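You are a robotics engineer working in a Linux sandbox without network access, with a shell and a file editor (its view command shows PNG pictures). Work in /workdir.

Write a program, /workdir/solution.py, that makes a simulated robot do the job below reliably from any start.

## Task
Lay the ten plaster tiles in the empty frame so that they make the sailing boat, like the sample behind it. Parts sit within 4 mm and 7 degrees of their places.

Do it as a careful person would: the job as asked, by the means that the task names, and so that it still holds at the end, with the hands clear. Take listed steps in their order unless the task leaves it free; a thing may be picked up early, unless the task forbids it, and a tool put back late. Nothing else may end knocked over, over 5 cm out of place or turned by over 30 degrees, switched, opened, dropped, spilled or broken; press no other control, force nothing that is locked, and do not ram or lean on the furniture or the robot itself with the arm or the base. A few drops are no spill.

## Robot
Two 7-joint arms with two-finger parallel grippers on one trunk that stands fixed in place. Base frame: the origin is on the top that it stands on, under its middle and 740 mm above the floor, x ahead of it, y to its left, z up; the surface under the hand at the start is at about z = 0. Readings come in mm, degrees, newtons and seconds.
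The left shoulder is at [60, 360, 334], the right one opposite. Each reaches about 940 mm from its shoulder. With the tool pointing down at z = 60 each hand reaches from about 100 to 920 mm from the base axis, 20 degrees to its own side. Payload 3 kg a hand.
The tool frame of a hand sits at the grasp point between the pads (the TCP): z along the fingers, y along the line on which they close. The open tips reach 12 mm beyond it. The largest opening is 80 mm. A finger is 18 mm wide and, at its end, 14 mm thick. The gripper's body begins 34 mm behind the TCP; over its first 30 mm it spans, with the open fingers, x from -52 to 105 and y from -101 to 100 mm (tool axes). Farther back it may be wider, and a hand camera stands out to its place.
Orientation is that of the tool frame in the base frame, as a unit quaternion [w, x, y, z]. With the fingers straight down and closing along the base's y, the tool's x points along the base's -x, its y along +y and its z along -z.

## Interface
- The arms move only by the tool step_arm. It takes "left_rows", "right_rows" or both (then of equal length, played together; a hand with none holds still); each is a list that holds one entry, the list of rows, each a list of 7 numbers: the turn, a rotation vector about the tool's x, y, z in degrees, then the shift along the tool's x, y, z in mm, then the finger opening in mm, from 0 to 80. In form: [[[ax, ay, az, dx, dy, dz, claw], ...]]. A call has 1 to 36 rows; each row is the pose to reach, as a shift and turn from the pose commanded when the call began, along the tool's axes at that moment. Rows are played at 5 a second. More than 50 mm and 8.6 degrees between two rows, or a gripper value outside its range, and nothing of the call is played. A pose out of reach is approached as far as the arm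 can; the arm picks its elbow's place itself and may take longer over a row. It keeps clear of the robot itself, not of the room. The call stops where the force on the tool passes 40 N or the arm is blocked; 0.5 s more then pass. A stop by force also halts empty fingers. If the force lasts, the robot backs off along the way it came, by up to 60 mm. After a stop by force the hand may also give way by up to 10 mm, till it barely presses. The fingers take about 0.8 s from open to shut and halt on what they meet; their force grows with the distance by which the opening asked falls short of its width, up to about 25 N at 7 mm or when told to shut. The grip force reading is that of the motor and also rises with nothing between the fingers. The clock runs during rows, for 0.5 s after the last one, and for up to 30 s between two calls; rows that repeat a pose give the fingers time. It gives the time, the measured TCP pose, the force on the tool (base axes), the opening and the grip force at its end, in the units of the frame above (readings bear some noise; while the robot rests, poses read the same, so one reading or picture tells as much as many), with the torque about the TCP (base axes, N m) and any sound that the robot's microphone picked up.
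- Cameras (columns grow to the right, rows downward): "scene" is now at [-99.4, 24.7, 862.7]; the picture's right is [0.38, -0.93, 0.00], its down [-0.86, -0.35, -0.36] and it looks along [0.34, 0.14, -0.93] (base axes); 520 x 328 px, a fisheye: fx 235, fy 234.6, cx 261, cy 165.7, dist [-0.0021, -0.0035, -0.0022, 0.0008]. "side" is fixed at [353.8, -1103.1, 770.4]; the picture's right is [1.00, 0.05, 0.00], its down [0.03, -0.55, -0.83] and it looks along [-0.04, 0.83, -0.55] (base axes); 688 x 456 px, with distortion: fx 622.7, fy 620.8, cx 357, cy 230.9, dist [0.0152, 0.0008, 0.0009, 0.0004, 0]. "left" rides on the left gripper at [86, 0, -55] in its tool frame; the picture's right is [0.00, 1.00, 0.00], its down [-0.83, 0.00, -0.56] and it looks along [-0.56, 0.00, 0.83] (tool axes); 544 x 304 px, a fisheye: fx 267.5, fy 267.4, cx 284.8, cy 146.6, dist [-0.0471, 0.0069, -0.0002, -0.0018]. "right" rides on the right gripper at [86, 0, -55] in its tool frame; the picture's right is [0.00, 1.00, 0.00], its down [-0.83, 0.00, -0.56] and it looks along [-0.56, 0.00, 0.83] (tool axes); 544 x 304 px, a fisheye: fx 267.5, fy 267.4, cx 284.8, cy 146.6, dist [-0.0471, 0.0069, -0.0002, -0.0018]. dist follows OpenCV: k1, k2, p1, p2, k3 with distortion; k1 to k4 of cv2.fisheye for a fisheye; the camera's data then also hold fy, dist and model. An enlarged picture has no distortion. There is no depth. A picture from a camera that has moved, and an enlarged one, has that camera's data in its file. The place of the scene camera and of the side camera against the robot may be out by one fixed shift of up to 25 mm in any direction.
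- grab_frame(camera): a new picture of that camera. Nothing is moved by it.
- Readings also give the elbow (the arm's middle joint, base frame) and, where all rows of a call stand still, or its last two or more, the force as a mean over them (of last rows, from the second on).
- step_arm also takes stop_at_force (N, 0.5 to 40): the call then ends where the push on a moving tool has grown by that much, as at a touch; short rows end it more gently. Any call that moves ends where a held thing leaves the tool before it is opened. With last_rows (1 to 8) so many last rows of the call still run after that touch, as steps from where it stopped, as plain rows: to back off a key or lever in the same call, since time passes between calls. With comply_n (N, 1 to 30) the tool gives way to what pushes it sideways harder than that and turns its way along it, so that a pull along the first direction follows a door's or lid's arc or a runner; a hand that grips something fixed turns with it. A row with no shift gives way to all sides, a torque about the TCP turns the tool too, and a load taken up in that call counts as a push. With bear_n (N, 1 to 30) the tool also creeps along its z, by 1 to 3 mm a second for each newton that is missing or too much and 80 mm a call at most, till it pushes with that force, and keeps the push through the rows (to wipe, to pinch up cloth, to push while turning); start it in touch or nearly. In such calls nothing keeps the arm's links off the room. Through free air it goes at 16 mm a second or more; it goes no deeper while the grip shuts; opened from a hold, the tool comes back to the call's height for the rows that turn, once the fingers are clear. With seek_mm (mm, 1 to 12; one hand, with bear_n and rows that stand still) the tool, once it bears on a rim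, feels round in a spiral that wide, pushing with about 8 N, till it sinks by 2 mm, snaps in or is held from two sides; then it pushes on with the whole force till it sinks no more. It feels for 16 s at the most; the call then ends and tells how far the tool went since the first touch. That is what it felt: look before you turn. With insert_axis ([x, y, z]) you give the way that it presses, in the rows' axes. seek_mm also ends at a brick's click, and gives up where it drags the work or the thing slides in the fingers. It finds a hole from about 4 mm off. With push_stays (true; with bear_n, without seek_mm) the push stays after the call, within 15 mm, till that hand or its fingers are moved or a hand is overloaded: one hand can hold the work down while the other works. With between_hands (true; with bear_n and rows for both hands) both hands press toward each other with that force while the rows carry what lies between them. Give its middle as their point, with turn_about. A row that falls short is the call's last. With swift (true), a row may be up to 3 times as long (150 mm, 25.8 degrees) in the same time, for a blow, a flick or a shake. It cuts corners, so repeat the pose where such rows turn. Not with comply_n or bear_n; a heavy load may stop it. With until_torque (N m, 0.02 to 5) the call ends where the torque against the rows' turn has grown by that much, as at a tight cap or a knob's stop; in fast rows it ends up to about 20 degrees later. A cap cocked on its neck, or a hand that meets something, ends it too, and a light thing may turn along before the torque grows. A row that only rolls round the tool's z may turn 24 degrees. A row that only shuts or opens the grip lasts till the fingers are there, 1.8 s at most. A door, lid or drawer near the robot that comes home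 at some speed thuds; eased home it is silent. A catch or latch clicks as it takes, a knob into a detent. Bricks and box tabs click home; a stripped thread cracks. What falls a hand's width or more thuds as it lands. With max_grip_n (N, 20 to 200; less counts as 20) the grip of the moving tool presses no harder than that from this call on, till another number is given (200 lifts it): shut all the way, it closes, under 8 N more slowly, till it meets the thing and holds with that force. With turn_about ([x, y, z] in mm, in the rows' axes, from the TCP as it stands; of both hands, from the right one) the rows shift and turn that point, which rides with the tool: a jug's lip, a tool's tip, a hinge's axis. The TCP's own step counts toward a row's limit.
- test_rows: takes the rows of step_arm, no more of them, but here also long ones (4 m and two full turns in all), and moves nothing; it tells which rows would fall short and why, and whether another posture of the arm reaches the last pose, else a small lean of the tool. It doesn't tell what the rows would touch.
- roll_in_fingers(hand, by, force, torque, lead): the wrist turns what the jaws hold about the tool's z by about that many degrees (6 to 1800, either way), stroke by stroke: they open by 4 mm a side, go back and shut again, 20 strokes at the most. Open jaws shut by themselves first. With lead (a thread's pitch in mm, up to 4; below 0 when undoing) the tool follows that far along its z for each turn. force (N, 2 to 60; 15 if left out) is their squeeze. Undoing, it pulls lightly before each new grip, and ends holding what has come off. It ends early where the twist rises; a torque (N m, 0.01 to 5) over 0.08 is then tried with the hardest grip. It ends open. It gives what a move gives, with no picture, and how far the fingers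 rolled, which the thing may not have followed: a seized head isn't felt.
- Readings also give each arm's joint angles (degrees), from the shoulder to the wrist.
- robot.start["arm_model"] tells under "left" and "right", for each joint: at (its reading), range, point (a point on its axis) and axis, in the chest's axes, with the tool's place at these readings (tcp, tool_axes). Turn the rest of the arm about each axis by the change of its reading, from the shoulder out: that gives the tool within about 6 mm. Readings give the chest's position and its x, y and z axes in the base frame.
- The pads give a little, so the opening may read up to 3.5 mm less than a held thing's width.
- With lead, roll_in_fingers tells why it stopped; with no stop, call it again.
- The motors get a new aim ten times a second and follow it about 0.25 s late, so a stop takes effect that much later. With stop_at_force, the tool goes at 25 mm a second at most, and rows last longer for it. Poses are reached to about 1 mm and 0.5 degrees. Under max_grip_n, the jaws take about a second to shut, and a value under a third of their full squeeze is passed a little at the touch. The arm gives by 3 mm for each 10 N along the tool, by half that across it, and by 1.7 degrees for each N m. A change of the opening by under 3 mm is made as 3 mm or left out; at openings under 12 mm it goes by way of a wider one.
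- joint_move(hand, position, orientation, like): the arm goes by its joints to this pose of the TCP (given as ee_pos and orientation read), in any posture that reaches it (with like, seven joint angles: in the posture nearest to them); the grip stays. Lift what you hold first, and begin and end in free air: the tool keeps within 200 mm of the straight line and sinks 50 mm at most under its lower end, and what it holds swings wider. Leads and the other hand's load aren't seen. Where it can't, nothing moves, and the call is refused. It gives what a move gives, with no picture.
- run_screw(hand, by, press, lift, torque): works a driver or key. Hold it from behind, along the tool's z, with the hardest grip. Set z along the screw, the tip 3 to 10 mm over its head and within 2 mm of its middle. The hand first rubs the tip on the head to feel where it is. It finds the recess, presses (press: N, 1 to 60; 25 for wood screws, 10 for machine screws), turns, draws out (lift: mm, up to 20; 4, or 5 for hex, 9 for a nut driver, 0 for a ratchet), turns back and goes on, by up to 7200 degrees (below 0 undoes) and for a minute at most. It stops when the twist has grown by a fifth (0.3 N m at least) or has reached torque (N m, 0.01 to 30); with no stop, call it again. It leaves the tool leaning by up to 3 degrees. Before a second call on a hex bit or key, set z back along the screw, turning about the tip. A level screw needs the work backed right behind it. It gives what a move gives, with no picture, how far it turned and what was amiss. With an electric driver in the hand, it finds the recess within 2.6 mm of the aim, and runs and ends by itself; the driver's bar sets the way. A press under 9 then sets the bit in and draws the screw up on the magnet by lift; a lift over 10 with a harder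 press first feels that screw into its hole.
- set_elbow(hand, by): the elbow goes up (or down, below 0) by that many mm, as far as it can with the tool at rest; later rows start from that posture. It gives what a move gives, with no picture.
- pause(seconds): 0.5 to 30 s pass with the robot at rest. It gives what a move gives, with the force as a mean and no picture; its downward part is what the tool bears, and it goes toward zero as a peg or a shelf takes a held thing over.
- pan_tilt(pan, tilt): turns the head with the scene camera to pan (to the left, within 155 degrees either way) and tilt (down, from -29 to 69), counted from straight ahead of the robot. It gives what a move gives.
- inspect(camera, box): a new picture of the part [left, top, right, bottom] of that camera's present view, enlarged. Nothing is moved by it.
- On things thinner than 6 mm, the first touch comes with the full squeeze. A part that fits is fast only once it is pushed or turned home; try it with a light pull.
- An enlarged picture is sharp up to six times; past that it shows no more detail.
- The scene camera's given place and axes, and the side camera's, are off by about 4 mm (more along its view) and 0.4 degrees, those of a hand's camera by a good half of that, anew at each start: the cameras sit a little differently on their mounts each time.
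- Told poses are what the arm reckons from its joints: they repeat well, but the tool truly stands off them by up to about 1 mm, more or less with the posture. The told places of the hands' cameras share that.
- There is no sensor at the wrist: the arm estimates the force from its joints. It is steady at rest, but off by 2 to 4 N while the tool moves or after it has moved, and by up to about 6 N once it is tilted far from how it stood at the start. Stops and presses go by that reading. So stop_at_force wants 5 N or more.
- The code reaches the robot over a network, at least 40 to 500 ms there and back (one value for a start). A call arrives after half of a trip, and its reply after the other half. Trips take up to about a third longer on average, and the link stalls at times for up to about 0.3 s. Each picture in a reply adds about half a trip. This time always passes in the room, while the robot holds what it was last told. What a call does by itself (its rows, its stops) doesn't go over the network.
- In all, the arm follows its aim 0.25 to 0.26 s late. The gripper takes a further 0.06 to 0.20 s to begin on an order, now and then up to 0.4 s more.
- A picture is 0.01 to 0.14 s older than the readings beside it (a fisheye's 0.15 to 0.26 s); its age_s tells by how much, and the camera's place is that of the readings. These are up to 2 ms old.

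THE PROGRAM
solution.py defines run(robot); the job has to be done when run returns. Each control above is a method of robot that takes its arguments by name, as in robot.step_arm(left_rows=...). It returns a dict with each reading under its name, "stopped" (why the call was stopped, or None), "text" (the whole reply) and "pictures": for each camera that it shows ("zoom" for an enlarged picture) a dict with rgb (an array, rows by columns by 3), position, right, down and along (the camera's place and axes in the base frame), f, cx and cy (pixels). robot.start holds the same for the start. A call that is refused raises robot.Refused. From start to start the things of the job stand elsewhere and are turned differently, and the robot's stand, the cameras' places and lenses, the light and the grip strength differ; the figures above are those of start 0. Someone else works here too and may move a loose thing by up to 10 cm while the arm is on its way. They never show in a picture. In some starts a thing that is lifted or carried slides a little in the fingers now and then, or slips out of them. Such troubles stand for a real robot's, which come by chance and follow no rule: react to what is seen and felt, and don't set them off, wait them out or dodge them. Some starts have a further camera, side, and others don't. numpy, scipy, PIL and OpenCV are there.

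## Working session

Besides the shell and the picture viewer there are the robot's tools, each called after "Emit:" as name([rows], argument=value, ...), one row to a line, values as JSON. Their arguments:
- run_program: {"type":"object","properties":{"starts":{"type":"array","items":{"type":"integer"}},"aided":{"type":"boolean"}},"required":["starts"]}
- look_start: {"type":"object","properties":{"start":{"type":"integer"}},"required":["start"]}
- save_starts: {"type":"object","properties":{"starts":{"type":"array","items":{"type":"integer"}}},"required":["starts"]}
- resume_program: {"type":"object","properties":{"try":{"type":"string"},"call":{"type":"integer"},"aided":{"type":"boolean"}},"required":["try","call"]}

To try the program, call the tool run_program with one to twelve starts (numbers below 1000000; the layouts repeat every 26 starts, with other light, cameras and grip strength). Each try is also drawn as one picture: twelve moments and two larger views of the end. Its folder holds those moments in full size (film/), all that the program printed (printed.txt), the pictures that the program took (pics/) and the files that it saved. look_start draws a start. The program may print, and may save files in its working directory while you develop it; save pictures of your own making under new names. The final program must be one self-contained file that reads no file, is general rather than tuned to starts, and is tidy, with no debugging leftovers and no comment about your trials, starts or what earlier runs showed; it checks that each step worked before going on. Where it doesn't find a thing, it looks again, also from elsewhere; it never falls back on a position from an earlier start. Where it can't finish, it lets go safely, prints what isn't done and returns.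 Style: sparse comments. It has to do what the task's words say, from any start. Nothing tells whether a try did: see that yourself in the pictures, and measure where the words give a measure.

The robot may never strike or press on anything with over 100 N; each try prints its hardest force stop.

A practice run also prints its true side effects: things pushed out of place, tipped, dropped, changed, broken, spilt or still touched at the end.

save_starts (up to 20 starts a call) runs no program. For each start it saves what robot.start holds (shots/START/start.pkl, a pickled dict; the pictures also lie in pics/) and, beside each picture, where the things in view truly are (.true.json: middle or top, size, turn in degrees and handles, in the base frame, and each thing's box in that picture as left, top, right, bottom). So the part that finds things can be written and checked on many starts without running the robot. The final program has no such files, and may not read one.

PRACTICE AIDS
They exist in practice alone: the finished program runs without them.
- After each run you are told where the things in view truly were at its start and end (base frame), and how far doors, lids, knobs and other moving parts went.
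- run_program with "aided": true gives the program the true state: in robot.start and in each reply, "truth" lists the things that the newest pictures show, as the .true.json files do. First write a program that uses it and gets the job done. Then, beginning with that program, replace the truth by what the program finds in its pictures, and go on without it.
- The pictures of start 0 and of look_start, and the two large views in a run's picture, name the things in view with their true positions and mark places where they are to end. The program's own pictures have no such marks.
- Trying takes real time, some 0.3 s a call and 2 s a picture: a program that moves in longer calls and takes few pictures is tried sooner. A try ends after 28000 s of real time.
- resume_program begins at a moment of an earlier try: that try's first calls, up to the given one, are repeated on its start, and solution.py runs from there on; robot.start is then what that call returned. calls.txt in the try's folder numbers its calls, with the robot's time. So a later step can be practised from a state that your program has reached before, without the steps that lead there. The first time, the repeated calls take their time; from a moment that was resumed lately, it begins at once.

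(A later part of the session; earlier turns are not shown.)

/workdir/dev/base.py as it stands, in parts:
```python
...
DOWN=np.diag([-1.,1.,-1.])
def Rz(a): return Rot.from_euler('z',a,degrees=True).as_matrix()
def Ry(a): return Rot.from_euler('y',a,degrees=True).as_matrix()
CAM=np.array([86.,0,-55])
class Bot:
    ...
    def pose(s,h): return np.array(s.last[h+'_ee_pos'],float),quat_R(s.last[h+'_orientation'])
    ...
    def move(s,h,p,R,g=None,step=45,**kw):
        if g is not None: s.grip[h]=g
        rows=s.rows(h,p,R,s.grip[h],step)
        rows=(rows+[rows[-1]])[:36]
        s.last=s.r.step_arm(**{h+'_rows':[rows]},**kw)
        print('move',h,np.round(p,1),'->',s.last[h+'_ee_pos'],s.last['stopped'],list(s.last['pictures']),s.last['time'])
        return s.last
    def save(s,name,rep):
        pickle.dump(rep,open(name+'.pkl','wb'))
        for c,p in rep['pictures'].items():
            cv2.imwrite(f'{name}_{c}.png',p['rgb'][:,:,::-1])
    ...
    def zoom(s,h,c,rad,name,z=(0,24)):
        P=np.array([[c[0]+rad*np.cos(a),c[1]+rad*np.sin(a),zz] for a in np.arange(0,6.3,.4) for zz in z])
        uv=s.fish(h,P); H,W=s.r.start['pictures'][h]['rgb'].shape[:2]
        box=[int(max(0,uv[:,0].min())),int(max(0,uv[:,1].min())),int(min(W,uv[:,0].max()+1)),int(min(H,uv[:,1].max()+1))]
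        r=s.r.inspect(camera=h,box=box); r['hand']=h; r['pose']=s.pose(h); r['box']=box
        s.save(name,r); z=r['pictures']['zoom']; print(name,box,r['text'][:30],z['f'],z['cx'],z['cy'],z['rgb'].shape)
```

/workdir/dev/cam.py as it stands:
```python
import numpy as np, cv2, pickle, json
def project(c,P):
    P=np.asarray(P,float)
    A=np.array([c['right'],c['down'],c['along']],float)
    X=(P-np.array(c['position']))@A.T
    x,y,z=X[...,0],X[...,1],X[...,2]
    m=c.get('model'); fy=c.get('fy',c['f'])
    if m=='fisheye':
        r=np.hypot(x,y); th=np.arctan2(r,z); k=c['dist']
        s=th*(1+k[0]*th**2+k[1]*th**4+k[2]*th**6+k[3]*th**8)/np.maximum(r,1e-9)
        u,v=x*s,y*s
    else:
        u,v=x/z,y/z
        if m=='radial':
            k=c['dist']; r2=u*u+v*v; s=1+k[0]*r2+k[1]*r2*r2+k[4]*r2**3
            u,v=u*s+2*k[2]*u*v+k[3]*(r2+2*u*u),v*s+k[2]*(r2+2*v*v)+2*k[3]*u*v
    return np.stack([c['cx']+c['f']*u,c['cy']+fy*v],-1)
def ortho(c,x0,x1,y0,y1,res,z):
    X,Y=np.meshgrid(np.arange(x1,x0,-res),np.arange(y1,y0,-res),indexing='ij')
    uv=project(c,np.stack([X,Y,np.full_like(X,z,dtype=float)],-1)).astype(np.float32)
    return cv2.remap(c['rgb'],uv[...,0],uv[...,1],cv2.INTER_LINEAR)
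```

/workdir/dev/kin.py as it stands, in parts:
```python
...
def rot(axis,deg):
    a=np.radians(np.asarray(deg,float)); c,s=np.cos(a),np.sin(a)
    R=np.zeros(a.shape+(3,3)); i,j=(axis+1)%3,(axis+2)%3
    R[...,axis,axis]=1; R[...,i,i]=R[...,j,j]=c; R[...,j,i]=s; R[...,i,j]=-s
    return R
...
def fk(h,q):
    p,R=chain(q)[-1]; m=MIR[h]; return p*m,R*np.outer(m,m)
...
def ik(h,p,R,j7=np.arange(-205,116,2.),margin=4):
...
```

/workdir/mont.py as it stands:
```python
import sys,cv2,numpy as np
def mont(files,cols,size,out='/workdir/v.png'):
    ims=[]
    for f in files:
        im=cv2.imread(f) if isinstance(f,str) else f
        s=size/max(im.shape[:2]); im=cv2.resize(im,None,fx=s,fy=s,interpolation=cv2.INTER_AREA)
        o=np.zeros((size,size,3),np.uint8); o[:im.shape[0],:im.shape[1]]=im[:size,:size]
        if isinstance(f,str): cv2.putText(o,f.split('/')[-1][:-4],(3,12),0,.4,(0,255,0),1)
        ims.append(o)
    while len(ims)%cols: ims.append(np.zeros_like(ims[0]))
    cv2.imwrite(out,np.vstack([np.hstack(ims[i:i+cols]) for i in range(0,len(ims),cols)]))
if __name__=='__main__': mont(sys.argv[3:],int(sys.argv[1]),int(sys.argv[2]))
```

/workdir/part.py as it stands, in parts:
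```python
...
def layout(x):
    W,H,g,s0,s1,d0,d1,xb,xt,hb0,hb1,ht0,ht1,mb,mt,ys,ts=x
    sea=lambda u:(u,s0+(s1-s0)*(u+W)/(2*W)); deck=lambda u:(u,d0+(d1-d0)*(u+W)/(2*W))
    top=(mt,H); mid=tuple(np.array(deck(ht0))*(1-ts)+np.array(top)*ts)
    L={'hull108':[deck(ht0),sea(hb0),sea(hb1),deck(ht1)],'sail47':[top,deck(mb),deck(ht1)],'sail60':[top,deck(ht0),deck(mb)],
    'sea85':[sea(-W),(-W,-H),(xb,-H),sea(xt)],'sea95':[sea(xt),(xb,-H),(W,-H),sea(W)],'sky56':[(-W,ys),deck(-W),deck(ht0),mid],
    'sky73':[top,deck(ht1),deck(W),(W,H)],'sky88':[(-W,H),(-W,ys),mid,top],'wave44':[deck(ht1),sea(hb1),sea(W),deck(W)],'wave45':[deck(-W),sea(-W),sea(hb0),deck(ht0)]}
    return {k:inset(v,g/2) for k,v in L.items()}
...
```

View /workdir/v.png

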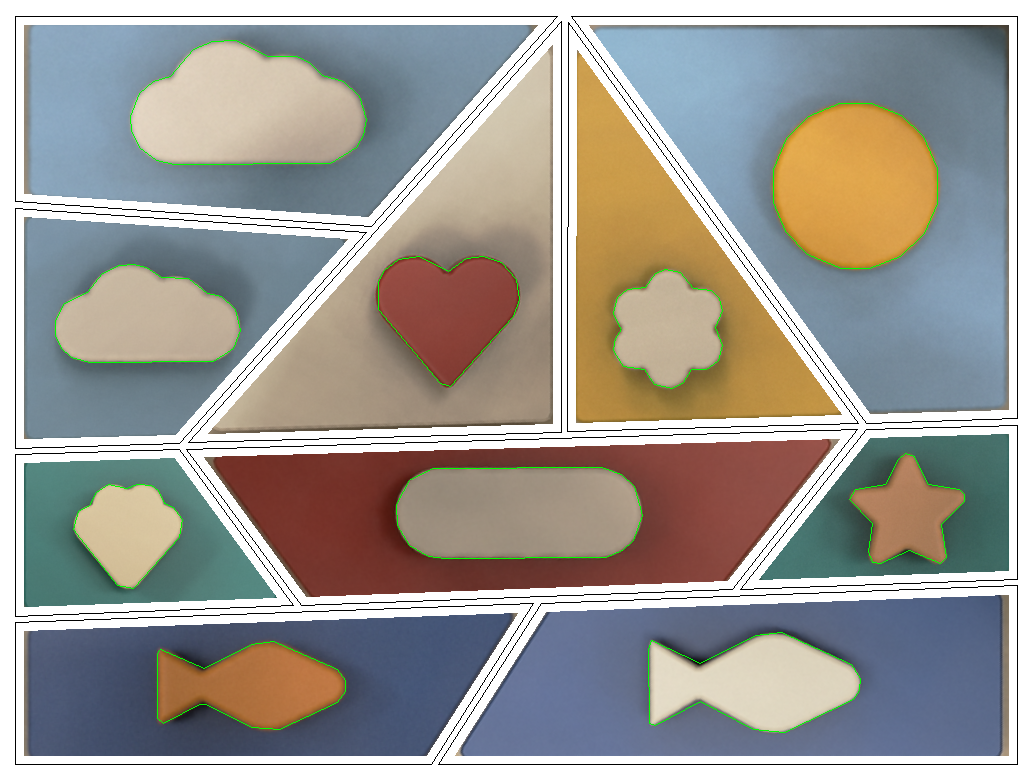

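```bash
cd /workdir; cat dev/base.py dev/kin.py dev/col.py > solution.py; cat >> solution.py <<'E'
np.set_printoptions(precision=1,suppress=True,linewidth=150)
CMD={}
def jm(b,h,q):
    p,R=fk(h,q); x,y,z,w=Rot.from_matrix(R).as_quat()
    b.last=b.r.joint_move(hand=h,position=[float(v) for v in p],orientation=[float(v) for v in (w,x,y,z)],like=[float(v) for v in q])
    CMD[h]=(p,R); rep(b,h,'jm')
def rep(b,h,tag):
    p,R=b.pose(h); print(tag,CMD[h][0],'err',p-CMD[h][0],np.round(Rot.from_matrix(R@CMD[h][1].T).as_rotvec(degrees=True),2).tolist(),'F',b.last[h+'_contact_force'],b.last[h+'_finger_gap'],b.last[h+'_grip_force'],b.last['stopped'] or '',b.last['time'])
def rel(b,h,d,n=1,g=None,hold=0,**k):
    if g is not None: b.grip[h]=g
    p,R=CMD[h]; e=R.T@np.array(d,float)
    rows=[[0,0,0,*map(float,e*i/n),b.grip[h]] for i in range(1,n+1)]; rows+=[rows[-1]]*hold
    b.last=b.r.step_arm(**{h+'_rows':[rows]},**k); CMD[h]=(p+d,R)
    if b.last['stopped']: print(b.last['text'][:300]); CMD[h]=b.pose(h)
    rep(b,h,f'rel{d}')
def std(h,p,R):
    q=ik(h,p,R); q=q[(np.abs(q[:,2])<70)&(np.abs(q[:,4])<60)&(np.abs(q[:,0])<110)]
    return q[np.argmin(np.abs(q[:,4])+0.3*np.abs(q[:,2]))]
def run(robot):
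    b=Bot(robot); h='right'
    jm(b,h,std(h,[330,-143,100],Rz(24)@DOWN))
    b.last=robot.pause(seconds=1); rep(b,h,'pause')
    for d in ([0,0,-20],[0,0,-10],[0,0,-5],[.3,0,0],[.3,0,0],[.3,0,0],[-.3,0,0],[-.3,0,0],[-.3,0,0],[0,.3,0],[0,.3,0],[0,-.3,0],[0,-.3,0],[0,0,-2],[0,0,-10],[0,0,20],[0,0,-10]): rel(b,h,d)
    b.last=robot.pause(seconds=2); rep(b,h,'pause')
    rel(b,h,[0,0,-10],n=5,hold=2)
    rel(b,h,[0,0,100],n=3,g=24)
    jm(b,h,std(h,[330,-60,150],Rz(90)@DOWN))
    R=Rz(-90)@Ry(-40)@DOWN
    jm(b,'left',std('left',np.array([330,-60,150])-R@np.array([-0.56,0,0.83])*230-R@CAM,R))
    b.zoom('left',[330,-60],40,'fing0',z=(135,190))
    rel(b,h,[0,0,0],g=24); b.save('own',robot.inspect(camera=h,box=[205,180,365,304]))
    jm(b,h,std(h,[330,-60,150],Rz(40)@DOWN))
    b.zoom('left',[330,-60],40,'fing1',z=(135,190))
    b.zoom('left',[330,-143],45,'low',z=(0,24))
E
```

```text
(no output)
```

Emit:
run_program(starts=[13])

```text
start 13: the program ran to its end; ended at 34 s after 30 calls; force stops 0; side effects: none; picture: runs/008_start13/film.png
truly, at the start (base frame, mm): plaque frame middle [276.0, 108.0, 12.0], turned -80.0 degrees; sea tile middle [325.0, 443.0, 12.0], turned 86.0 degrees; sea tile middle [503.0, -58.0, 12.0], turned -81.0 degrees; wave tile middle [489.0, -169.0, 12.0], turned 93.0 degrees; wave tile middle [255.0, 449.0, 12.0], turned -91.0 degrees; hull tile middle [222.0, -171.0, 12.0], turned 78.0 degrees; sail tile middle [330.0, -143.0, 12.0], turned 24.0 degrees; sail tile middle [448.0, 338.0, 12.0], turned 151.0 degrees; sky tile middle [241.0, -315.0, 12.0], turned 8.0 degrees; sky tile middle [413.0, 483.0, 12.0], turned 52.0 degrees; sky tile middle [227.0, 311.0, 12.0], turned -54.0 degrees; sample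 plaque middle [572.0, 158.0, 93.0], turned -118.0 degrees; art brush middle [703.0, -375.0, 125.0], turned 5.0 degrees; art brush middle [710.0, -385.0, 126.0], turned 8.0 degrees; art brush middle [705.0, -402.0, 126.0], turned -41.0 degrees; art brush middle [695.0, -408.0, 126.0], turned -72.0 degrees
truly, at the end (base frame, mm): plaque frame middle [276.0, 108.0, 12.0], turned -80.0 degrees; sea tile middle [325.0, 443.0, 12.0], turned 86.0 degrees; sea tile middle [503.0, -58.0, 12.0], turned -81.0 degrees; wave tile middle [489.0, -169.0, 12.0], turned 93.0 degrees; wave tile middle [255.0, 449.0, 12.0], turned -91.0 degrees; hull tile middle [222.0, -171.0, 12.0], turned 78.0 degrees; sail tile middle [330.0, -143.0, 12.0], turned 24.0 degrees; sail tile middle [448.0, 338.0, 12.0], turned 151.0 degrees; sky tile middle [241.0, -315.0, 12.0], turned 8.0 degrees; sky tile middle [413.0, 483.0, 12.0], turned 52.0 degrees; sky tile middle [227.0, 311.0, 12.0], turned -54.0 degrees; sample plaque middle [572.0, 158.0, 93.0], turned -118.0 degrees
, 0, 0] [ 330.3 -143.    65. ] err [-0.3  0.4  0.2] [0.06, 0.25, 0.01] F [-0.4, 2.0, 0.2] 80.0 0.0  7.0
rel[0.3, 0, 0] [ 330.6 -143.    65. ] err [-0.5  0.4  0.2] [0.06, 0.25, 0.01] F [-0.3, 2.0, 0.2] 80.0 0.0  7.9
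rel[0.3, 0, 0] [ 330.9 -143.    65. ] err [0.1 0.5 0.2] [0.06, 0.25, 0.01] F [-0.2, 1.7, -0.4] 80.0 0.1  8.8
rel[-0.3, 0, 0] [ 330.6 -143.    65. ] err [0.3 0.5 0.3] [0.06, 0.25, 0.01] F [-0.2, 1.7, -0.4] 80.0 0.0  9.7
rel[-0.3, 0, 0] [ 330.3 -143.    65. ] err [-0.4  0.2  0.2] [0.06, 0.25, 0.01] F [0.4, 1.9, -0.9] 80.0 0.1  10.5
rel[-0.3, 0, 0] [ 330. -143.   65.] err [0.  0.2 0.1] [0.06, 0.25, 0.01] F [0.3, 1.9, -0.9] 80.0 0.1  11.4
rel[0, 0.3, 0] [ 330.  -142.7   65. ] err [ 0.  -0.1  0.1] [0.06, 0.25, 0.01] F [0.4, 1.9, -0.9] 80.0 0.0  12.3
rel[0, 0.3, 0] [ 330.  -142.4   65. ] err [ 0.  -0.4  0.1] [0.06, 0.25, 0.01] F [0.3, 1.8, -0.9] 80.0 0.1  13.2
rel[0, -0.3, 0] [ 330.  -142.7   65. ] err [ 0.  -0.1  0.1] [0.06, 0.25, 0.01] F [0.3, 1.8, -0.9] 80.0 0.2  14.0
rel[0, -0.3, 0] [ 330. -143.   65.] err [0.  0.2 0.1] [0.06, 0.25, 0.01] F [0.4, 1.8, -0.9] 80.0 0.0  14.9
rel[0, 0, -2] [ 330. -143.   63.] err [0.  0.4 0. ] [0.06, 0.25, 0.01] F [0.3, 1.7, 0.0] 80.0 0.0  15.8
rel[0, 0, -10] [ 330. -143.   53.] err [-0.4  0.   0.5] [0.06, 0.25, -0.1] F [1.2, 1.7, 0.4] 80.0 0.1  16.7
rel[0, 0, 20] [ 330. -143.   73.] err [ 0.3 -0.1 -0.3] [0.2, 0.16, 0.01] F [0.2, 1.9, 0.4] 80.0 0.1  17.5
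rel[0, 0, -10] [ 330. -143.   63.] err [0.2 0.2 0. ] [0.06, 0.25, 0.01] F [0.7, 0.3, 1.5] 80.0 0.1  18.4
pause [ 330. -143.   63.] err [0.2 0.  0.1] [0.06, 0.25, 0.01] F [0.6, 0.3, 1.5] 80.0 0.0  21.1
rel[0, 0, -10] [ 330. -143.   53.] err [ 0.5 -0.1  0.3] [0.06, 0.25, 0.01] F [0.7, 1.8, 0.3] 80.0 0.0  23.1
rel[0, 0, 100] [ 330. -143.  153.] err [-0.6 -0.2 -0.3] [0.05, -0.22, 0.13] F [1.2, 1.8, -2.0] 24.4 0.0  24.4
jm [330. -60. 150.] err [-0.5  0.6  0. ] [-0.08, -0.08, 0.16] F [0.7, 0.7, 0.5] 24.4 0.2  26.5
jm [330.   60.1 226.6] err [-0.5  0.1 -0.3] [-0.1, -0.26, 0.01] F [3.0, -3.0, -0.5] 80.0 0.0  30.3
fing0 [237, 111, 333, 197] 5.52 times; it has an f, cx an 1477.7 270.7 229.2 (544, 544, 3)
rel[0, 0, 0] [330. -60. 150.] err [-0.2  0.2 -0.3] [-0.08, 0.08, -0.16] F [0.7, 0.8, 0.4] 24.4 0.0  31.5
jm [330. -60. 150.] err [-0.2  0.2 -0.5] [-0.18, -0.19, -0.12] F [1.0, 0.4, -0.9] 24.4 0.0  33.8
fing1 [236, 111, 333, 197] 5.46 times; it has an f, cx an 1461.5 273.7 229.7 (544, 544, 3)
low [250, 37, 318, 88] 7.43 times; it has an f, cx an 1987.7 277.9 932.0 (544, 544, 3)
```

```bash
cd /workdir/runs/008_start13; head -6 printed.txt; python3 /workdir/mont.py 4 380 fing0_zoom.png fing1_zoom.png own_zoom.png low_zoom.png
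```

```text
jm [ 330. -143.  100.] err [-0.6  0.3 -0.4] [0.22, 0.05, 0.13] F [2.3, 1.7, -0.2] 80.0 0.1  1.9
pause [ 330. -143.  100.] err [-0.2  0.3 -0.3] [0.06, 0.25, 0.01] F [2.2, 1.8, -0.1] 80.0 0.1  3.5
rel[0, 0, -20] [ 330. -143.   80.] err [0.1 0.  0.4] [-0.05, 0.22, 0.01] F [0.5, 2.3, -1.3] 80.0 0.0  4.4
rel[0, 0, -10] [ 330. -143.   70.] err [ 0.   0.4 -0.5] [-0.05, 0.22, 0.01] F [-0.6, 1.7, -0.2] 80.0 0.0  5.3
rel[0, 0, -5] [ 330. -143.   65.] err [0.1 0.5 0.3] [0.06, 0.25, 0.01] F [-0.4, 1.9, 0.0] 80.0 0.0  6.2
rel[0.3, 0, 0] [ 330.3 -143.    65. ] err [-0.3  0.4  0.2] [0.06, 0.25, 0.01] F [-0.4, 2.0, 0.2] 80.0 0.0  7.0
```

View /workdir/v.png

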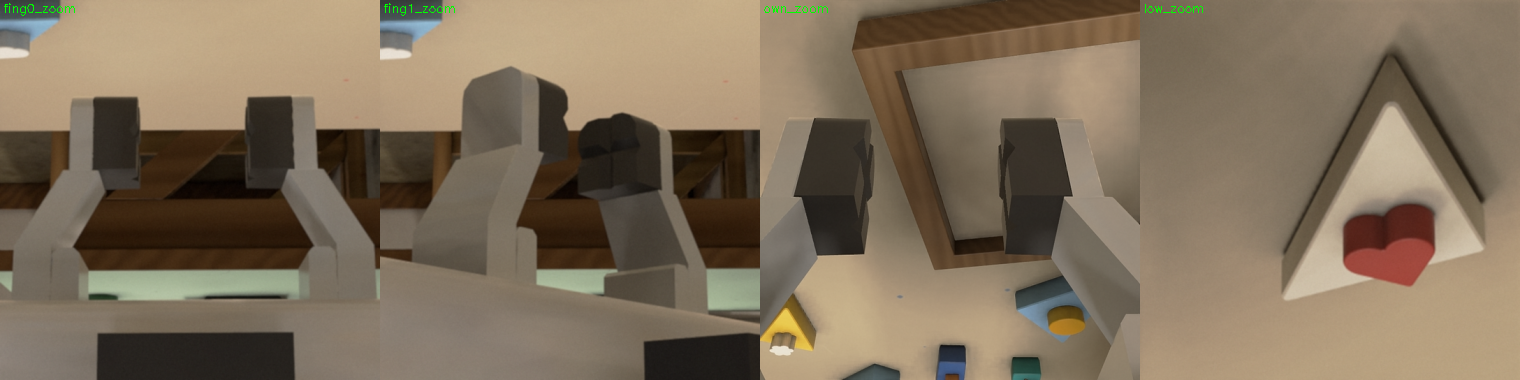

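```bash
cd /workdir; cat dev/base.py dev/kin.py dev/cam.py > solution.py; cat >> solution.py <<'E'
def jm(b,h,q):
    p,R=fk(h,q); x,y,z,w=Rot.from_matrix(R).as_quat()
    b.last=b.r.joint_move(hand=h,position=[float(v) for v in p],orientation=[float(v) for v in (w,x,y,z)],like=[float(v) for v in q])
def run(robot):
    b=Bot(robot)
    for h in('left','right'):
        p,R=b.pose(h); b.move(h,[p[0]-40,p[1],380],R)
        jm(b,h,np.array([0,-35,0,115,0,100,0.]))
    r=robot.pan_tilt(pan=0,tilt=68); r=robot.pause(seconds=.5)
    r=robot.grab_frame(camera='scene'); b.save('raw',r); c=r['pictures']['scene']
    for i,y in enumerate((-270,70,410)):
        uv=project(c,[[x,y+dy,0] for x in (30,350,690) for dy in (-260,0,260)])
        b.save(f'z{i}',robot.inspect(camera='scene',box=[int(v) for v in (*uv.min(0),*uv.max(0))]))
    if robot.start['left_ee_pos'][1] in (484.3,25.8):
        for i,pan in enumerate((0,-80,80,-150)):
            robot.pan_tilt(pan=pan,tilt=20); robot.pause(seconds=.5); b.save(f'room{i}',robot.grab_frame(camera='scene'))
    for h in('left','right'):
        jm(b,h,np.array([10,-25,0,125,0,122,10.])); b.last=robot.pause(seconds=.5)
        r=robot.grab_frame(camera=h); b.save(h+'raw',r); c=r['pictures'][h]
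        b.save(h+'z',robot.inspect(camera=h,box=[130,0,440,304]))
E
```

```text
(no output)
```

Emit:
run_program(starts=[7,9,1,3,22])

```text
start 7: the program ran to its end; ended at 32 s after 30 calls; force stops 0; side effects: none; picture: runs/009_start7/film.png
truly, at the start (base frame, mm): plaque frame middle [239.0, -95.0, 12.0], turned 172.0 degrees; sea tile middle [292.0, 263.0, 12.0], turned 94.0 degrees; sea tile middle [418.0, -241.0, 12.0], turned 80.0 degrees; wave tile middle [489.0, -311.0, 12.0], turned -40.0 degrees; wave tile middle [203.0, 220.0, 12.0], turned 64.0 degrees; hull tile middle [202.0, -291.0, 12.0], turned 70.0 degrees; sail tile middle [303.0, -291.0, 12.0], turned 74.0 degrees; sail tile middle [320.0, 158.0, 12.0], turned -167.0 degrees; sky tile middle [296.0, -418.0, 12.0], turned -50.0 degrees; sky tile middle [447.0, 280.0, 12.0], turned 142.0 degrees; sky tile middle [134.0, 62.0, 12.0], turned -4.0 degrees; sample plaque middle [522.0, -48.0, 93.0], turned -95.0 degrees; art brush middle [703.0, -525.0, 125.0], turned 5.0 degrees; art brush middle [695.0, -558.0, 126.0], turned -72.0 degrees; art brush middle [710.0, -535.0, 126.0], turned 8.0 degrees; art brush middle [705.0, -552.0, 126.0], turned -41.0 degrees
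truly, at the end (base frame, mm): plaque frame middle [239.0, -95.0, 12.0], turned 172.0 degrees; sea tile middle [292.0, 263.0, 12.0], turned 94.0 degrees; sea tile middle [418.0, -241.0, 12.0], turned 80.0 degrees; wave tile middle [489.0, -311.0, 12.0], turned -40.0 degrees; wave tile middle [203.0, 220.0, 12.0], turned 64.0 degrees; hull tile middle [202.0, -291.0, 12.0], turned 70.0 degrees; sail tile middle [303.0, -291.0, 12.0], turned 74.0 degrees; sail tile middle [320.0, 158.0, 12.0], turned -167.0 degrees; sky tile middle [296.0, -418.0, 12.0], turned -50.0 degrees; sky tile middle [447.0, 280.0, 12.0], turned 142.0 degrees; sky tile middle [134.0, 62.0, 12.0], turned -4.0 degrees
move left [546.4  25.8 380. ] -> [546.2, 26.0, 380.3] None [] 1.6
move right [ 454.9 -453.7  380. ] -> [454.2, -454.5, 380.6] None [] 5.2

start 9: the program ran to its end; ended at 46 s after 30 calls; force stops 0; side effects: none; picture: runs/009_start9/film.png
truly, at the start (base frame, mm): plaque frame middle [288.0, 188.0, 12.0], turned -76.0 degrees; sea tile middle [420.0, 509.0, 12.0], turned 67.0 degrees; sea tile middle [423.0, 59.0, 12.0], turned 90.0 degrees; wave tile middle [338.0, -189.0, 12.0], turned 128.0 degrees; wave tile middle [351.0, 564.0, 12.0], turned -89.0 degrees; hull tile middle [144.0, 30.0, 12.0], turned 86.0 degrees; sail tile middle [257.0, -53.0, 12.0], turned -103.0 degrees; sail tile middle [496.0, 318.0, 12.0], turned -173.0 degrees; sky tile middle [151.0, -178.0, 12.0], turned -6.0 degrees; sky tile middle [506.0, 460.0, 12.0], turned -112.0 degrees; sky tile middle [215.0, 392.0, 12.0], turned -28.0 degrees; sample plaque middle [547.0, 85.0, 93.0], turned -88.0 degrees; paint box middle [690.0, 600.0, 8.0], turned -86.0 degrees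; art brush middle [703.0, -275.0, 125.0], turned 5.0 degrees; art brush middle [710.0, -286.0, 126.0], turned 8.0 degrees
truly, at the end (base frame, mm): plaque frame middle [288.0, 188.0, 12.0], turned -76.0 degrees; sea tile middle [420.0, 509.0, 12.0], turned 67.0 degrees; sea tile middle [423.0, 59.0, 12.0], turned 90.0 degrees; wave tile middle [338.0, -189.0, 12.0], turned 128.0 degrees; wave tile middle [351.0, 564.0, 12.0], turned -89.0 degrees; hull tile middle [144.0, 30.0, 12.0], turned 86.0 degrees; sail tile middle [257.0, -53.0, 12.0], turned -103.0 degrees; sail tile middle [496.0, 318.0, 12.0], turned -173.0 degrees; sky tile middle [151.0, -178.0, 12.0], turned -6.0 degrees; sky tile middle [506.0, 460.0, 12.0], turned -112.0 degrees; sky tile middle [215.0, 392.0, 12.0], turned -28.0 degrees
move left [380.  484.3 380. ] -> [379.5, 483.8, 379.7] None [] 1.4
move right [558.4  96.3 380. ] -> [558.9, 96.2, 380.5] None [] 5.2

start 1: the program ran to its end; ended at 16 s after 18 calls; force stops 0; side effects: none; picture: runs/009_start1/film.png
truly, at the start (base frame, mm): plaque frame middle [297.0, 67.0, 12.0], turned -100.0 degrees; sea tile middle [344.0, 409.0, 12.0], turned -84.0 degrees; sea tile middle [467.0, -140.0, 12.0], turned 92.0 degrees; wave tile middle [423.0, -232.0, 12.0], turned 142.0 degrees; wave tile middle [223.0, 402.0, 12.0], turned -27.0 degrees; hull tile middle [191.0, -132.0, 12.0], turned 116.0 degrees; sail tile middle [357.0, -108.0, 12.0], turned 47.0 degrees; sail tile middle [347.0, 290.0, 12.0], turned -145.0 degrees; sky tile middle [192.0, -247.0, 12.0], turned 54.0 degrees; sky tile middle [484.0, 365.0, 12.0], turned -102.0 degrees; sky tile middle [197.0, 234.0, 12.0], turned 178.0 degrees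; sample plaque middle [548.0, 168.0, 93.0], turned -62.0 degrees; paint box middle [690.0, 500.0, 8.0], turned -86.0 degrees; art brush middle [703.0, -375.0, 125.0], turned 5.0 degrees; art brush middle [710.0, -386.0, 126.0], turned 8.0 degrees; art brush middle [705.0, -403.0, 126.0], turned -41.0 degrees
truly, at the end (base frame, mm): plaque frame middle [297.0, 67.0, 12.0], turned -100.0 degrees; sea tile middle [344.0, 409.0, 12.0], turned -84.0 degrees; sea tile middle [467.0, -140.0, 12.0], turned 92.0 degrees; wave tile middle [423.0, -232.0, 12.0], turned 142.0 degrees; wave tile middle [223.0, 402.0, 12.0], turned -27.0 degrees; hull tile middle [191.0, -132.0, 12.0], turned 116.0 degrees; sail tile middle [357.0, -108.0, 12.0], turned 47.0 degrees; sail tile middle [347.0, 290.0, 12.0], turned -145.0 degrees; sky tile middle [192.0, -247.0, 12.0], turned 54.0 degrees; sky tile middle [484.0, 365.0, 12.0], turned -102.0 degrees; sky tile middle [197.0, 234.0, 12.0], turned 178.0 degrees
move left [512.1 382.6 380. ] -> [511.9, 382.5, 380.0] None [] 1.4
move right [ 505.5 -126.3  380. ] -> [504.8, -126.9, 380.2] None [] 4.5

start 3: the program ran to its end; ended at 21 s after 18 calls; force stops 0; side effects: none; picture: runs/009_start3/film.png
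truly, at the start (base frame, mm): plaque frame middle [277.0, -44.0, 12.0], turned -100.0 degrees; sea tile middle [398.0, 349.0, 12.0], turned 96.0 degrees; sea tile middle [445.0, -254.0, 12.0], turned -111.0 degrees; wave tile middle [468.0, -358.0, 12.0], turned 131.0 degrees; wave tile middle [130.0, 250.0, 12.0], turned -120.0 degrees; hull tile middle [114.0, -211.0, 12.0], turned 118.0 degrees; sail tile middle [357.0, -215.0, 12.0], turned 84.0 degrees; sail tile middle [368.0, 130.0, 12.0], turned -159.0 degrees; sky tile middle [210.0, -290.0, 12.0], turned -58.0 degrees; sky tile middle [514.0, 258.0, 12.0], turned -71.0 degrees; sky tile middle [266.0, 167.0, 12.0], turned -9.0 degrees; sample plaque middle [562.0, -19.0, 93.0], turned -82.0 degrees; art brush middle [703.0, -475.0, 125.0], turned 5.0 degrees; art brush middle [710.0, -486.0, 126.0], turned 8.0 degrees; art brush middle [695.0, -509.0, 126.0], turned -72.0 degrees; art brush middle [705.0, -503.0, 126.0], turned -41.0 degrees
truly, at the end (base frame, mm): plaque frame middle [277.0, -44.0, 12.0], turned -100.0 degrees; sea tile middle [398.0, 349.0, 12.0], turned 96.0 degrees; sea tile middle [445.0, -254.0, 12.0], turned -111.0 degrees; wave tile middle [468.0, -358.0, 12.0], turned 131.0 degrees; wave tile middle [130.0, 250.0, 12.0], turned -120.0 degrees; hull tile middle [114.0, -211.0, 12.0], turned 118.0 degrees; sail tile middle [357.0, -215.0, 12.0], turned 84.0 degrees; sail tile middle [368.0, 130.0, 12.0], turned -159.0 degrees; sky tile middle [210.0, -290.0, 12.0], turned -58.0 degrees; sky tile middle [514.0, 258.0, 12.0], turned -71.0 degrees; sky tile middle [266.0, 167.0, 12.0], turned -9.0 degrees
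move left [503.1 135.7 380. ] -> [502.9, 136.3, 379.7] None [] 1.5
move right [ 444.5 -352.7  380. ] -> [444.4, -352.6, 380.3] None [] 4.9

start 22: the program ran to its end; ended at 21 s after 18 calls; force stops 0; side effects: none; picture: runs/009_start22/film.png
truly, at the start (base frame, mm): plaque frame middle [269.0, 150.0, 12.0], turned -12.0 degrees; sea tile middle [352.0, 479.0, 12.0], turned 87.0 degrees; sea tile middle [386.0, -58.0, 12.0], turned -82.0 degrees; wave tile middle [486.0, -120.0, 12.0], turned 112.0 degrees; wave tile middle [223.0, 559.0, 12.0], turned -78.0 degrees; hull tile middle [194.0, -57.0, 12.0], turned 81.0 degrees; sail tile middle [295.0, -9.0, 12.0], turned 57.0 degrees; sail tile middle [401.0, 318.0, 12.0], turned -148.0 degrees; sky tile middle [173.0, -158.0, 12.0], turned -24.0 degrees; sky tile middle [512.0, 425.0, 12.0], turned -72.0 degrees; sky tile middle [270.0, 405.0, 12.0], turned 86.0 degrees; sample plaque middle [562.0, 59.0, 93.0], turned -119.0 degrees; paint box middle [690.0, 600.0, 8.0], turned -86.0 degrees; art brush middle [703.0, -275.0, 125.0], turned 5.0 degrees; art brush middle [710.0, -285.0, 126.0], turned 8.0 degrees; art brush middle [705.0, -302.0, 126.0], turned -41.0 degrees
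truly, at the end (base frame, mm): plaque frame middle [269.0, 150.0, 12.0], turned -12.0 degrees; sea tile middle [352.0, 479.0, 12.0], turned 87.0 degrees; sea tile middle [386.0, -58.0, 12.0], turned -82.0 degrees; wave tile middle [486.0, -120.0, 12.0], turned 112.0 degrees; wave tile middle [223.0, 559.0, 12.0], turned -78.0 degrees; hull tile middle [194.0, -57.0, 12.0], turned 81.0 degrees; sail tile middle [295.0, -9.0, 12.0], turned 57.0 degrees; sail tile middle [401.0, 318.0, 12.0], turned -148.0 degrees; sky tile middle [173.0, -158.0, 12.0], turned -24.0 degrees; sky tile middle [512.0, 425.0, 12.0], turned -72.0 degrees; sky tile middle [270.0, 405.0, 12.0], turned 86.0 degrees
move left [352.5 494.9 380. ] -> [352.5, 495.1, 379.2] None [] 1.5
move right [484.7  79.8 380. ] -> [484.5, 79.5, 379.8] None [] 5.1
```

```bash
cd /workdir/runs; python3 /workdir/mont.py 4 390 009_start9/room{0,1,2,3}_scene.png 009_start7/z{0,1,2}_zoom.png 009_start7/leftz_zoom.png 009_start22/z{0,1,2}_zoom.png 009_start22/leftz_zoom.png
```

```text
(no output)
```

View /workdir/v.png

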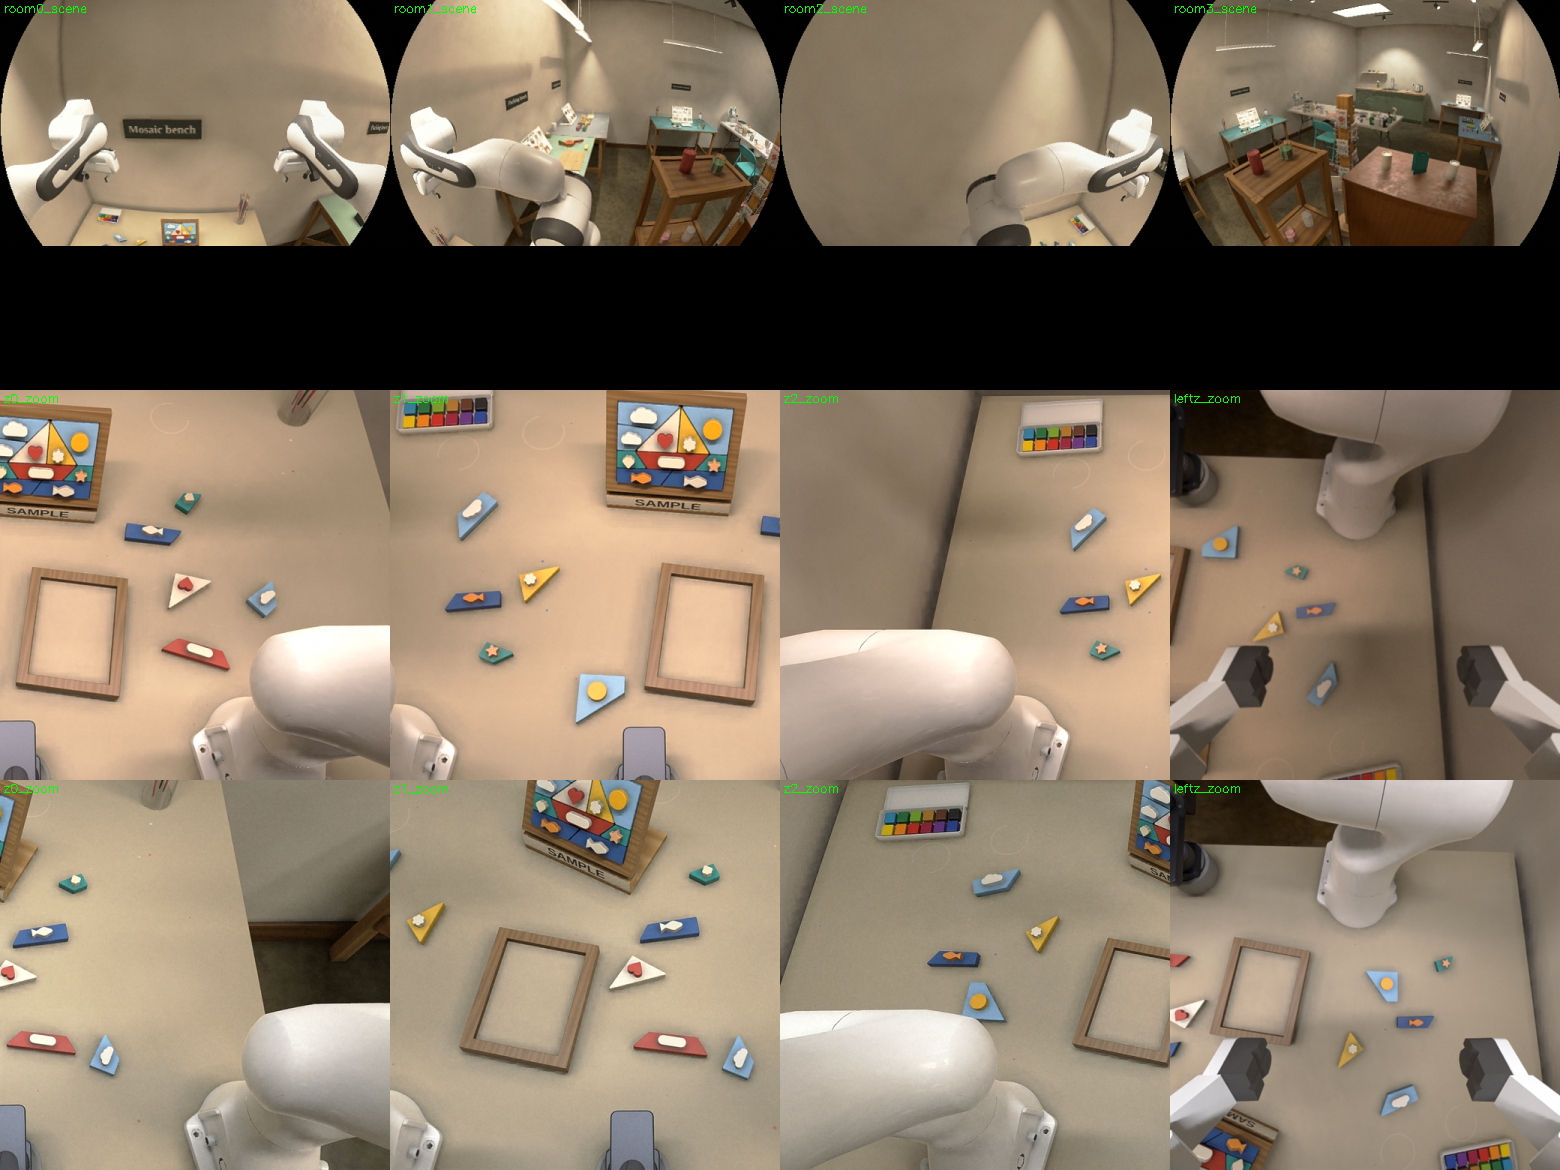

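```bash
cd /workdir; python3 - <<'E'
import pickle,numpy as np,cv2
L,rel=pickle.load(open('dev/layout.pkl','rb'))
for k,v in rel.items():
    c=np.round((v.min(0)+v.max(0))/2*2)/2
    ap=cv2.approxPolyDP((v-c).astype(np.float32)[:,None],0.8,True)[:,0]
    if cv2.contourArea(ap,True)<0: ap=ap[::-1]
    print(k,c,[tuple(round(float(x),1) for x in p) for p in ap])
E
cat > col1.py <<'E'
import sys,glob; sys.path.insert(0,'dev')
from cam import *; from kin import rot
np.set_printoptions(precision=2,suppress=True,linewidth=200)
L,rel=pickle.load(open('dev/layout.pkl','rb'))
def truth(s):
    T={}
    for f in glob.glob(f'shots/{s%26}/pics/*.true.json'):
        for t in json.load(open(f))['things']: T[t['name'].split()[0]+str(int(t['size'][0]))]=t
    return T
def pts(poly,m,hole=None):
    g=np.stack(np.meshgrid(np.arange(-90,90,2.),np.arange(-70,70,2.)),-1).reshape(-1,2); P=poly.astype(np.float32)
    return np.array([p for p in g if cv2.pointPolygonTest(P,tuple(p),True)>m and (hole is None or cv2.pointPolygonTest(hole.astype(np.float32),tuple(p),True)<-6)])
S={k:(pts(L[k],2.5,rel[k]),pts(rel[k],3)) for k in L}
out={}
for s in (7,9,1,3,22):
    T=truth(s)
    for f in ('z0','z1','z2','leftz','rightz'):
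        c=pickle.load(open(f'runs/009_start{s}/{f}.pkl','rb'))['pictures']['zoom']; im=c['rgb'].astype(np.float32)
        def col(P):
            uv=project(c,P)
            if uv.min()<0 or uv.max()>im.shape[0]-1: return None
            return im[np.round(uv[:,1]).astype(int),np.round(uv[:,0]).astype(int)]
        for k in L:
            t=T[k]; ctr=(L[k].min(0)+L[k].max(0))/2; R=rot(2,t['yaw']); best=None
            W=lambda p,z,d:np.c_[p-ctr,np.full(len(p),z)]@R.T+[t['centre'][0]+d[0],t['centre'][1]+d[1],0]
            a=np.arange(0,6.28,.2); ring=np.c_[np.cos(a),np.sin(a)]*62+ctr
            for d in [(x,y) for x in range(-30,31,3) for y in range(-30,31,3)]:
                A,B,G=col(W(S[k][0],14,d)),col(W(S[k][1],24,d)),col(W(ring,0,d))
                if A is None or B is None or G is None: continue
                g=np.median(G,0); sc=(np.linalg.norm(A.mean(0)-B.mean(0))+min(40,np.linalg.norm(A.mean(0)-g)))/(8+A.std(0).mean()+B.std(0).mean())
                if best is None or sc>best[0]: best=(sc,np.median(A,0)/g,np.median(B,0)/g,d,g)
            if best and best[0]>5:
                F=lambda x:np.array([(x[0]-x[1])/x.mean(),(x[2]-x[1])/x.mean(),np.log(x.mean())])
                out.setdefault(k,[]).append(np.r_[F(best[1]),F(best[2])])
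for k,v in out.items(): v=np.array(v); print(k,len(v),np.median(v,0),v.min(0),v.max(0))
E
python3 col1.py
```

```text
hull108 [  0.5 -20.5] [(-20.5, 1.5), (-20.3, -2.0), (-18.3, -5.3), (-12.5, -7.5), (14.3, -7.3), (19.0, -4.5), (20.5, -0.3), (19.2, 4.5), (13.7, 7.7), (-14.5, 7.5), (-18.3, 5.5)]
sail47 [25. 10.] [(-0.2, 10.2), (-3.5, 7.2), (-8.2, 5.5), (-8.8, 2.8), (-7.5, 0.2), (-8.8, -3.3), (-7.2, -6.0), (-3.7, -6.5), (-2.0, -9.0), (1.0, -9.7), (4.2, -6.5), (8.7, -5.0), (9.3, -2.5), (8.2, 0.5), (9.3, 3.3), (7.5, 6.7), (4.5, 7.0), (2.3, 9.7)]
sail60 [-11.   11.5] [(-8.7, 10.3), (-12.0, 6.7), (-12.0, 2.0), (-1.7, -10.3), (0.0, -10.8), (10.5, 0.8), (11.0, 7.0), (8.5, 9.8), (5.5, 10.8), (2.7, 10.5), (-0.3, 8.3), (-5.2, 10.8)]
sea85 [-44. -49.] [(15.5, 0.7), (14.2, 2.5), (3.5, 7.2), (-0.2, 6.7), (-8.0, 2.7), (-15.3, 5.8), (-15.8, -5.7), (-14.8, -6.5), (-7.7, -3.3), (-0.2, -7.2), (4.5, -7.5), (14.2, -3.0)]
sea95 [ 39.5 -48.5] [(17.8, 0.5), (16.3, 2.8), (4.7, 8.2), (0.3, 7.7), (-8.8, 3.0), (-17.0, 6.8), (-17.3, -7.0), (-8.8, -3.3), (0.0, -8.0), (5.2, -8.5), (16.7, -3.0)]
sky56 [-61.5  13. ] [(-15.3, -1.3), (-14.3, -6.0), (-9.7, -8.3), (11.0, -8.2), (14.3, -6.0), (15.5, -3.0), (14.7, 0.5), (6.8, 5.7), (2.3, 5.8), (-2.3, 8.0), (-7.5, 6.5), (-10.0, 3.3), (-13.8, 1.5)]
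sky73 [56.5 34. ] [(-2.7, 13.8), (-7.8, 11.7), (-11.5, 8.0), (-13.7, 2.8), (-13.7, -2.7), (-11.7, -7.5), (-8.0, -11.3), (-2.3, -13.7), (2.3, -13.7), (7.5, -11.7), (11.5, -7.8), (13.7, -2.8), (13.7, 3.0), (11.3, 8.3), (7.7, 11.8), (2.7, 13.8)]
sky88 [-44.5  48. ] [(-19.8, -2.3), (-18.2, -7.7), (-12.5, -10.3), (13.5, -10.2), (17.8, -7.5), (19.5, -2.8), (18.3, 1.0), (15.7, 3.5), (7.8, 7.7), (3.0, 7.7), (-2.3, 10.3), (-9.3, 8.8), (-13.2, 4.3), (-18.3, 1.5)]
wave44 [ 65.  -19.5] [(-0.2, 9.0), (-3.5, 3.8), (-8.5, 3.0), (-9.5, 1.3), (-5.7, -2.7), (-5.7, -9.2), (0.5, -7.2), (5.7, -9.3), (6.7, -8.3), (5.8, -2.8), (9.7, 2.2), (3.7, 3.8), (1.3, 8.5)]
wave45 [-65.  -24.5] [(-3.0, 8.8), (-8.0, 4.3), (-8.8, 1.3), (-1.5, -8.0), (1.2, -8.5), (8.8, 0.0), (9.3, 3.0), (4.2, 8.7)]
hull108 12 [ 0.62  0.06 -0.35 -0.07  0.07  0.31] [ 0.51 -0.02 -0.45 -0.14  0.04  0.25] [ 0.75  0.08 -0.28  0.    0.18  0.36]
sail60 10 [-0.08  0.1   0.28  0.64  0.05 -0.31] [-0.08  0.04  0.24  0.52  0.   -0.4 ] [ 0.01  0.18  0.31  0.77  0.09 -0.29]
sea95 9 [-0.29  0.67 -0.4  -0.07  0.08  0.25] [-0.31  0.56 -0.44 -0.08  0.04  0.22] [-0.22  0.73 -0.33 -0.01  0.19  0.34]
sky56 10 [-0.26  0.35  0.07 -0.07  0.09  0.34] [-0.28  0.33  0.03 -0.11  0.06  0.27] [-0.24  0.39  0.11 -0.02  0.22  0.37]
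wave45 11 [-0.59  0.17 -0.33 -0.04 -0.    0.24] [-0.68  0.13 -0.41 -0.08 -0.02  0.17] [-0.47  0.23 -0.26  0.03  0.09  0.28]
sail47 11 [ 0.19 -0.61 -0.03 -0.03  0.05  0.29] [ 0.06 -0.67 -0.14 -0.13  0.03  0.25] [ 0.2  -0.46  0.03 -0.01  0.12  0.35]
sea85 11 [-0.26  0.63 -0.39  0.43 -0.39 -0.11] [-0.32  0.46 -0.49  0.31 -0.49 -0.26] [-0.21  0.76 -0.21  0.48 -0.21  0.02]
sky73 11 [-0.26  0.35  0.15  0.19 -0.5  -0.01] [-0.29  0.32  0.1   0.   -0.68 -0.06] [-0.23  0.38  0.17  0.32 -0.38  0.02]
sky88 13 [-0.26  0.36  0.08 -0.03  0.08  0.35] [-0.28  0.33  0.01 -0.07  0.07  0.28] [-0.24  0.37  0.12 -0.01  0.11  0.39]
wave44 10 [-0.5   0.16 -0.27  0.22 -0.11  0.09] [-0.65  0.09 -0.35  0.06 -0.15  0.04] [-0.42  0.19 -0.23  0.26 -0.07  0.1 ]
```

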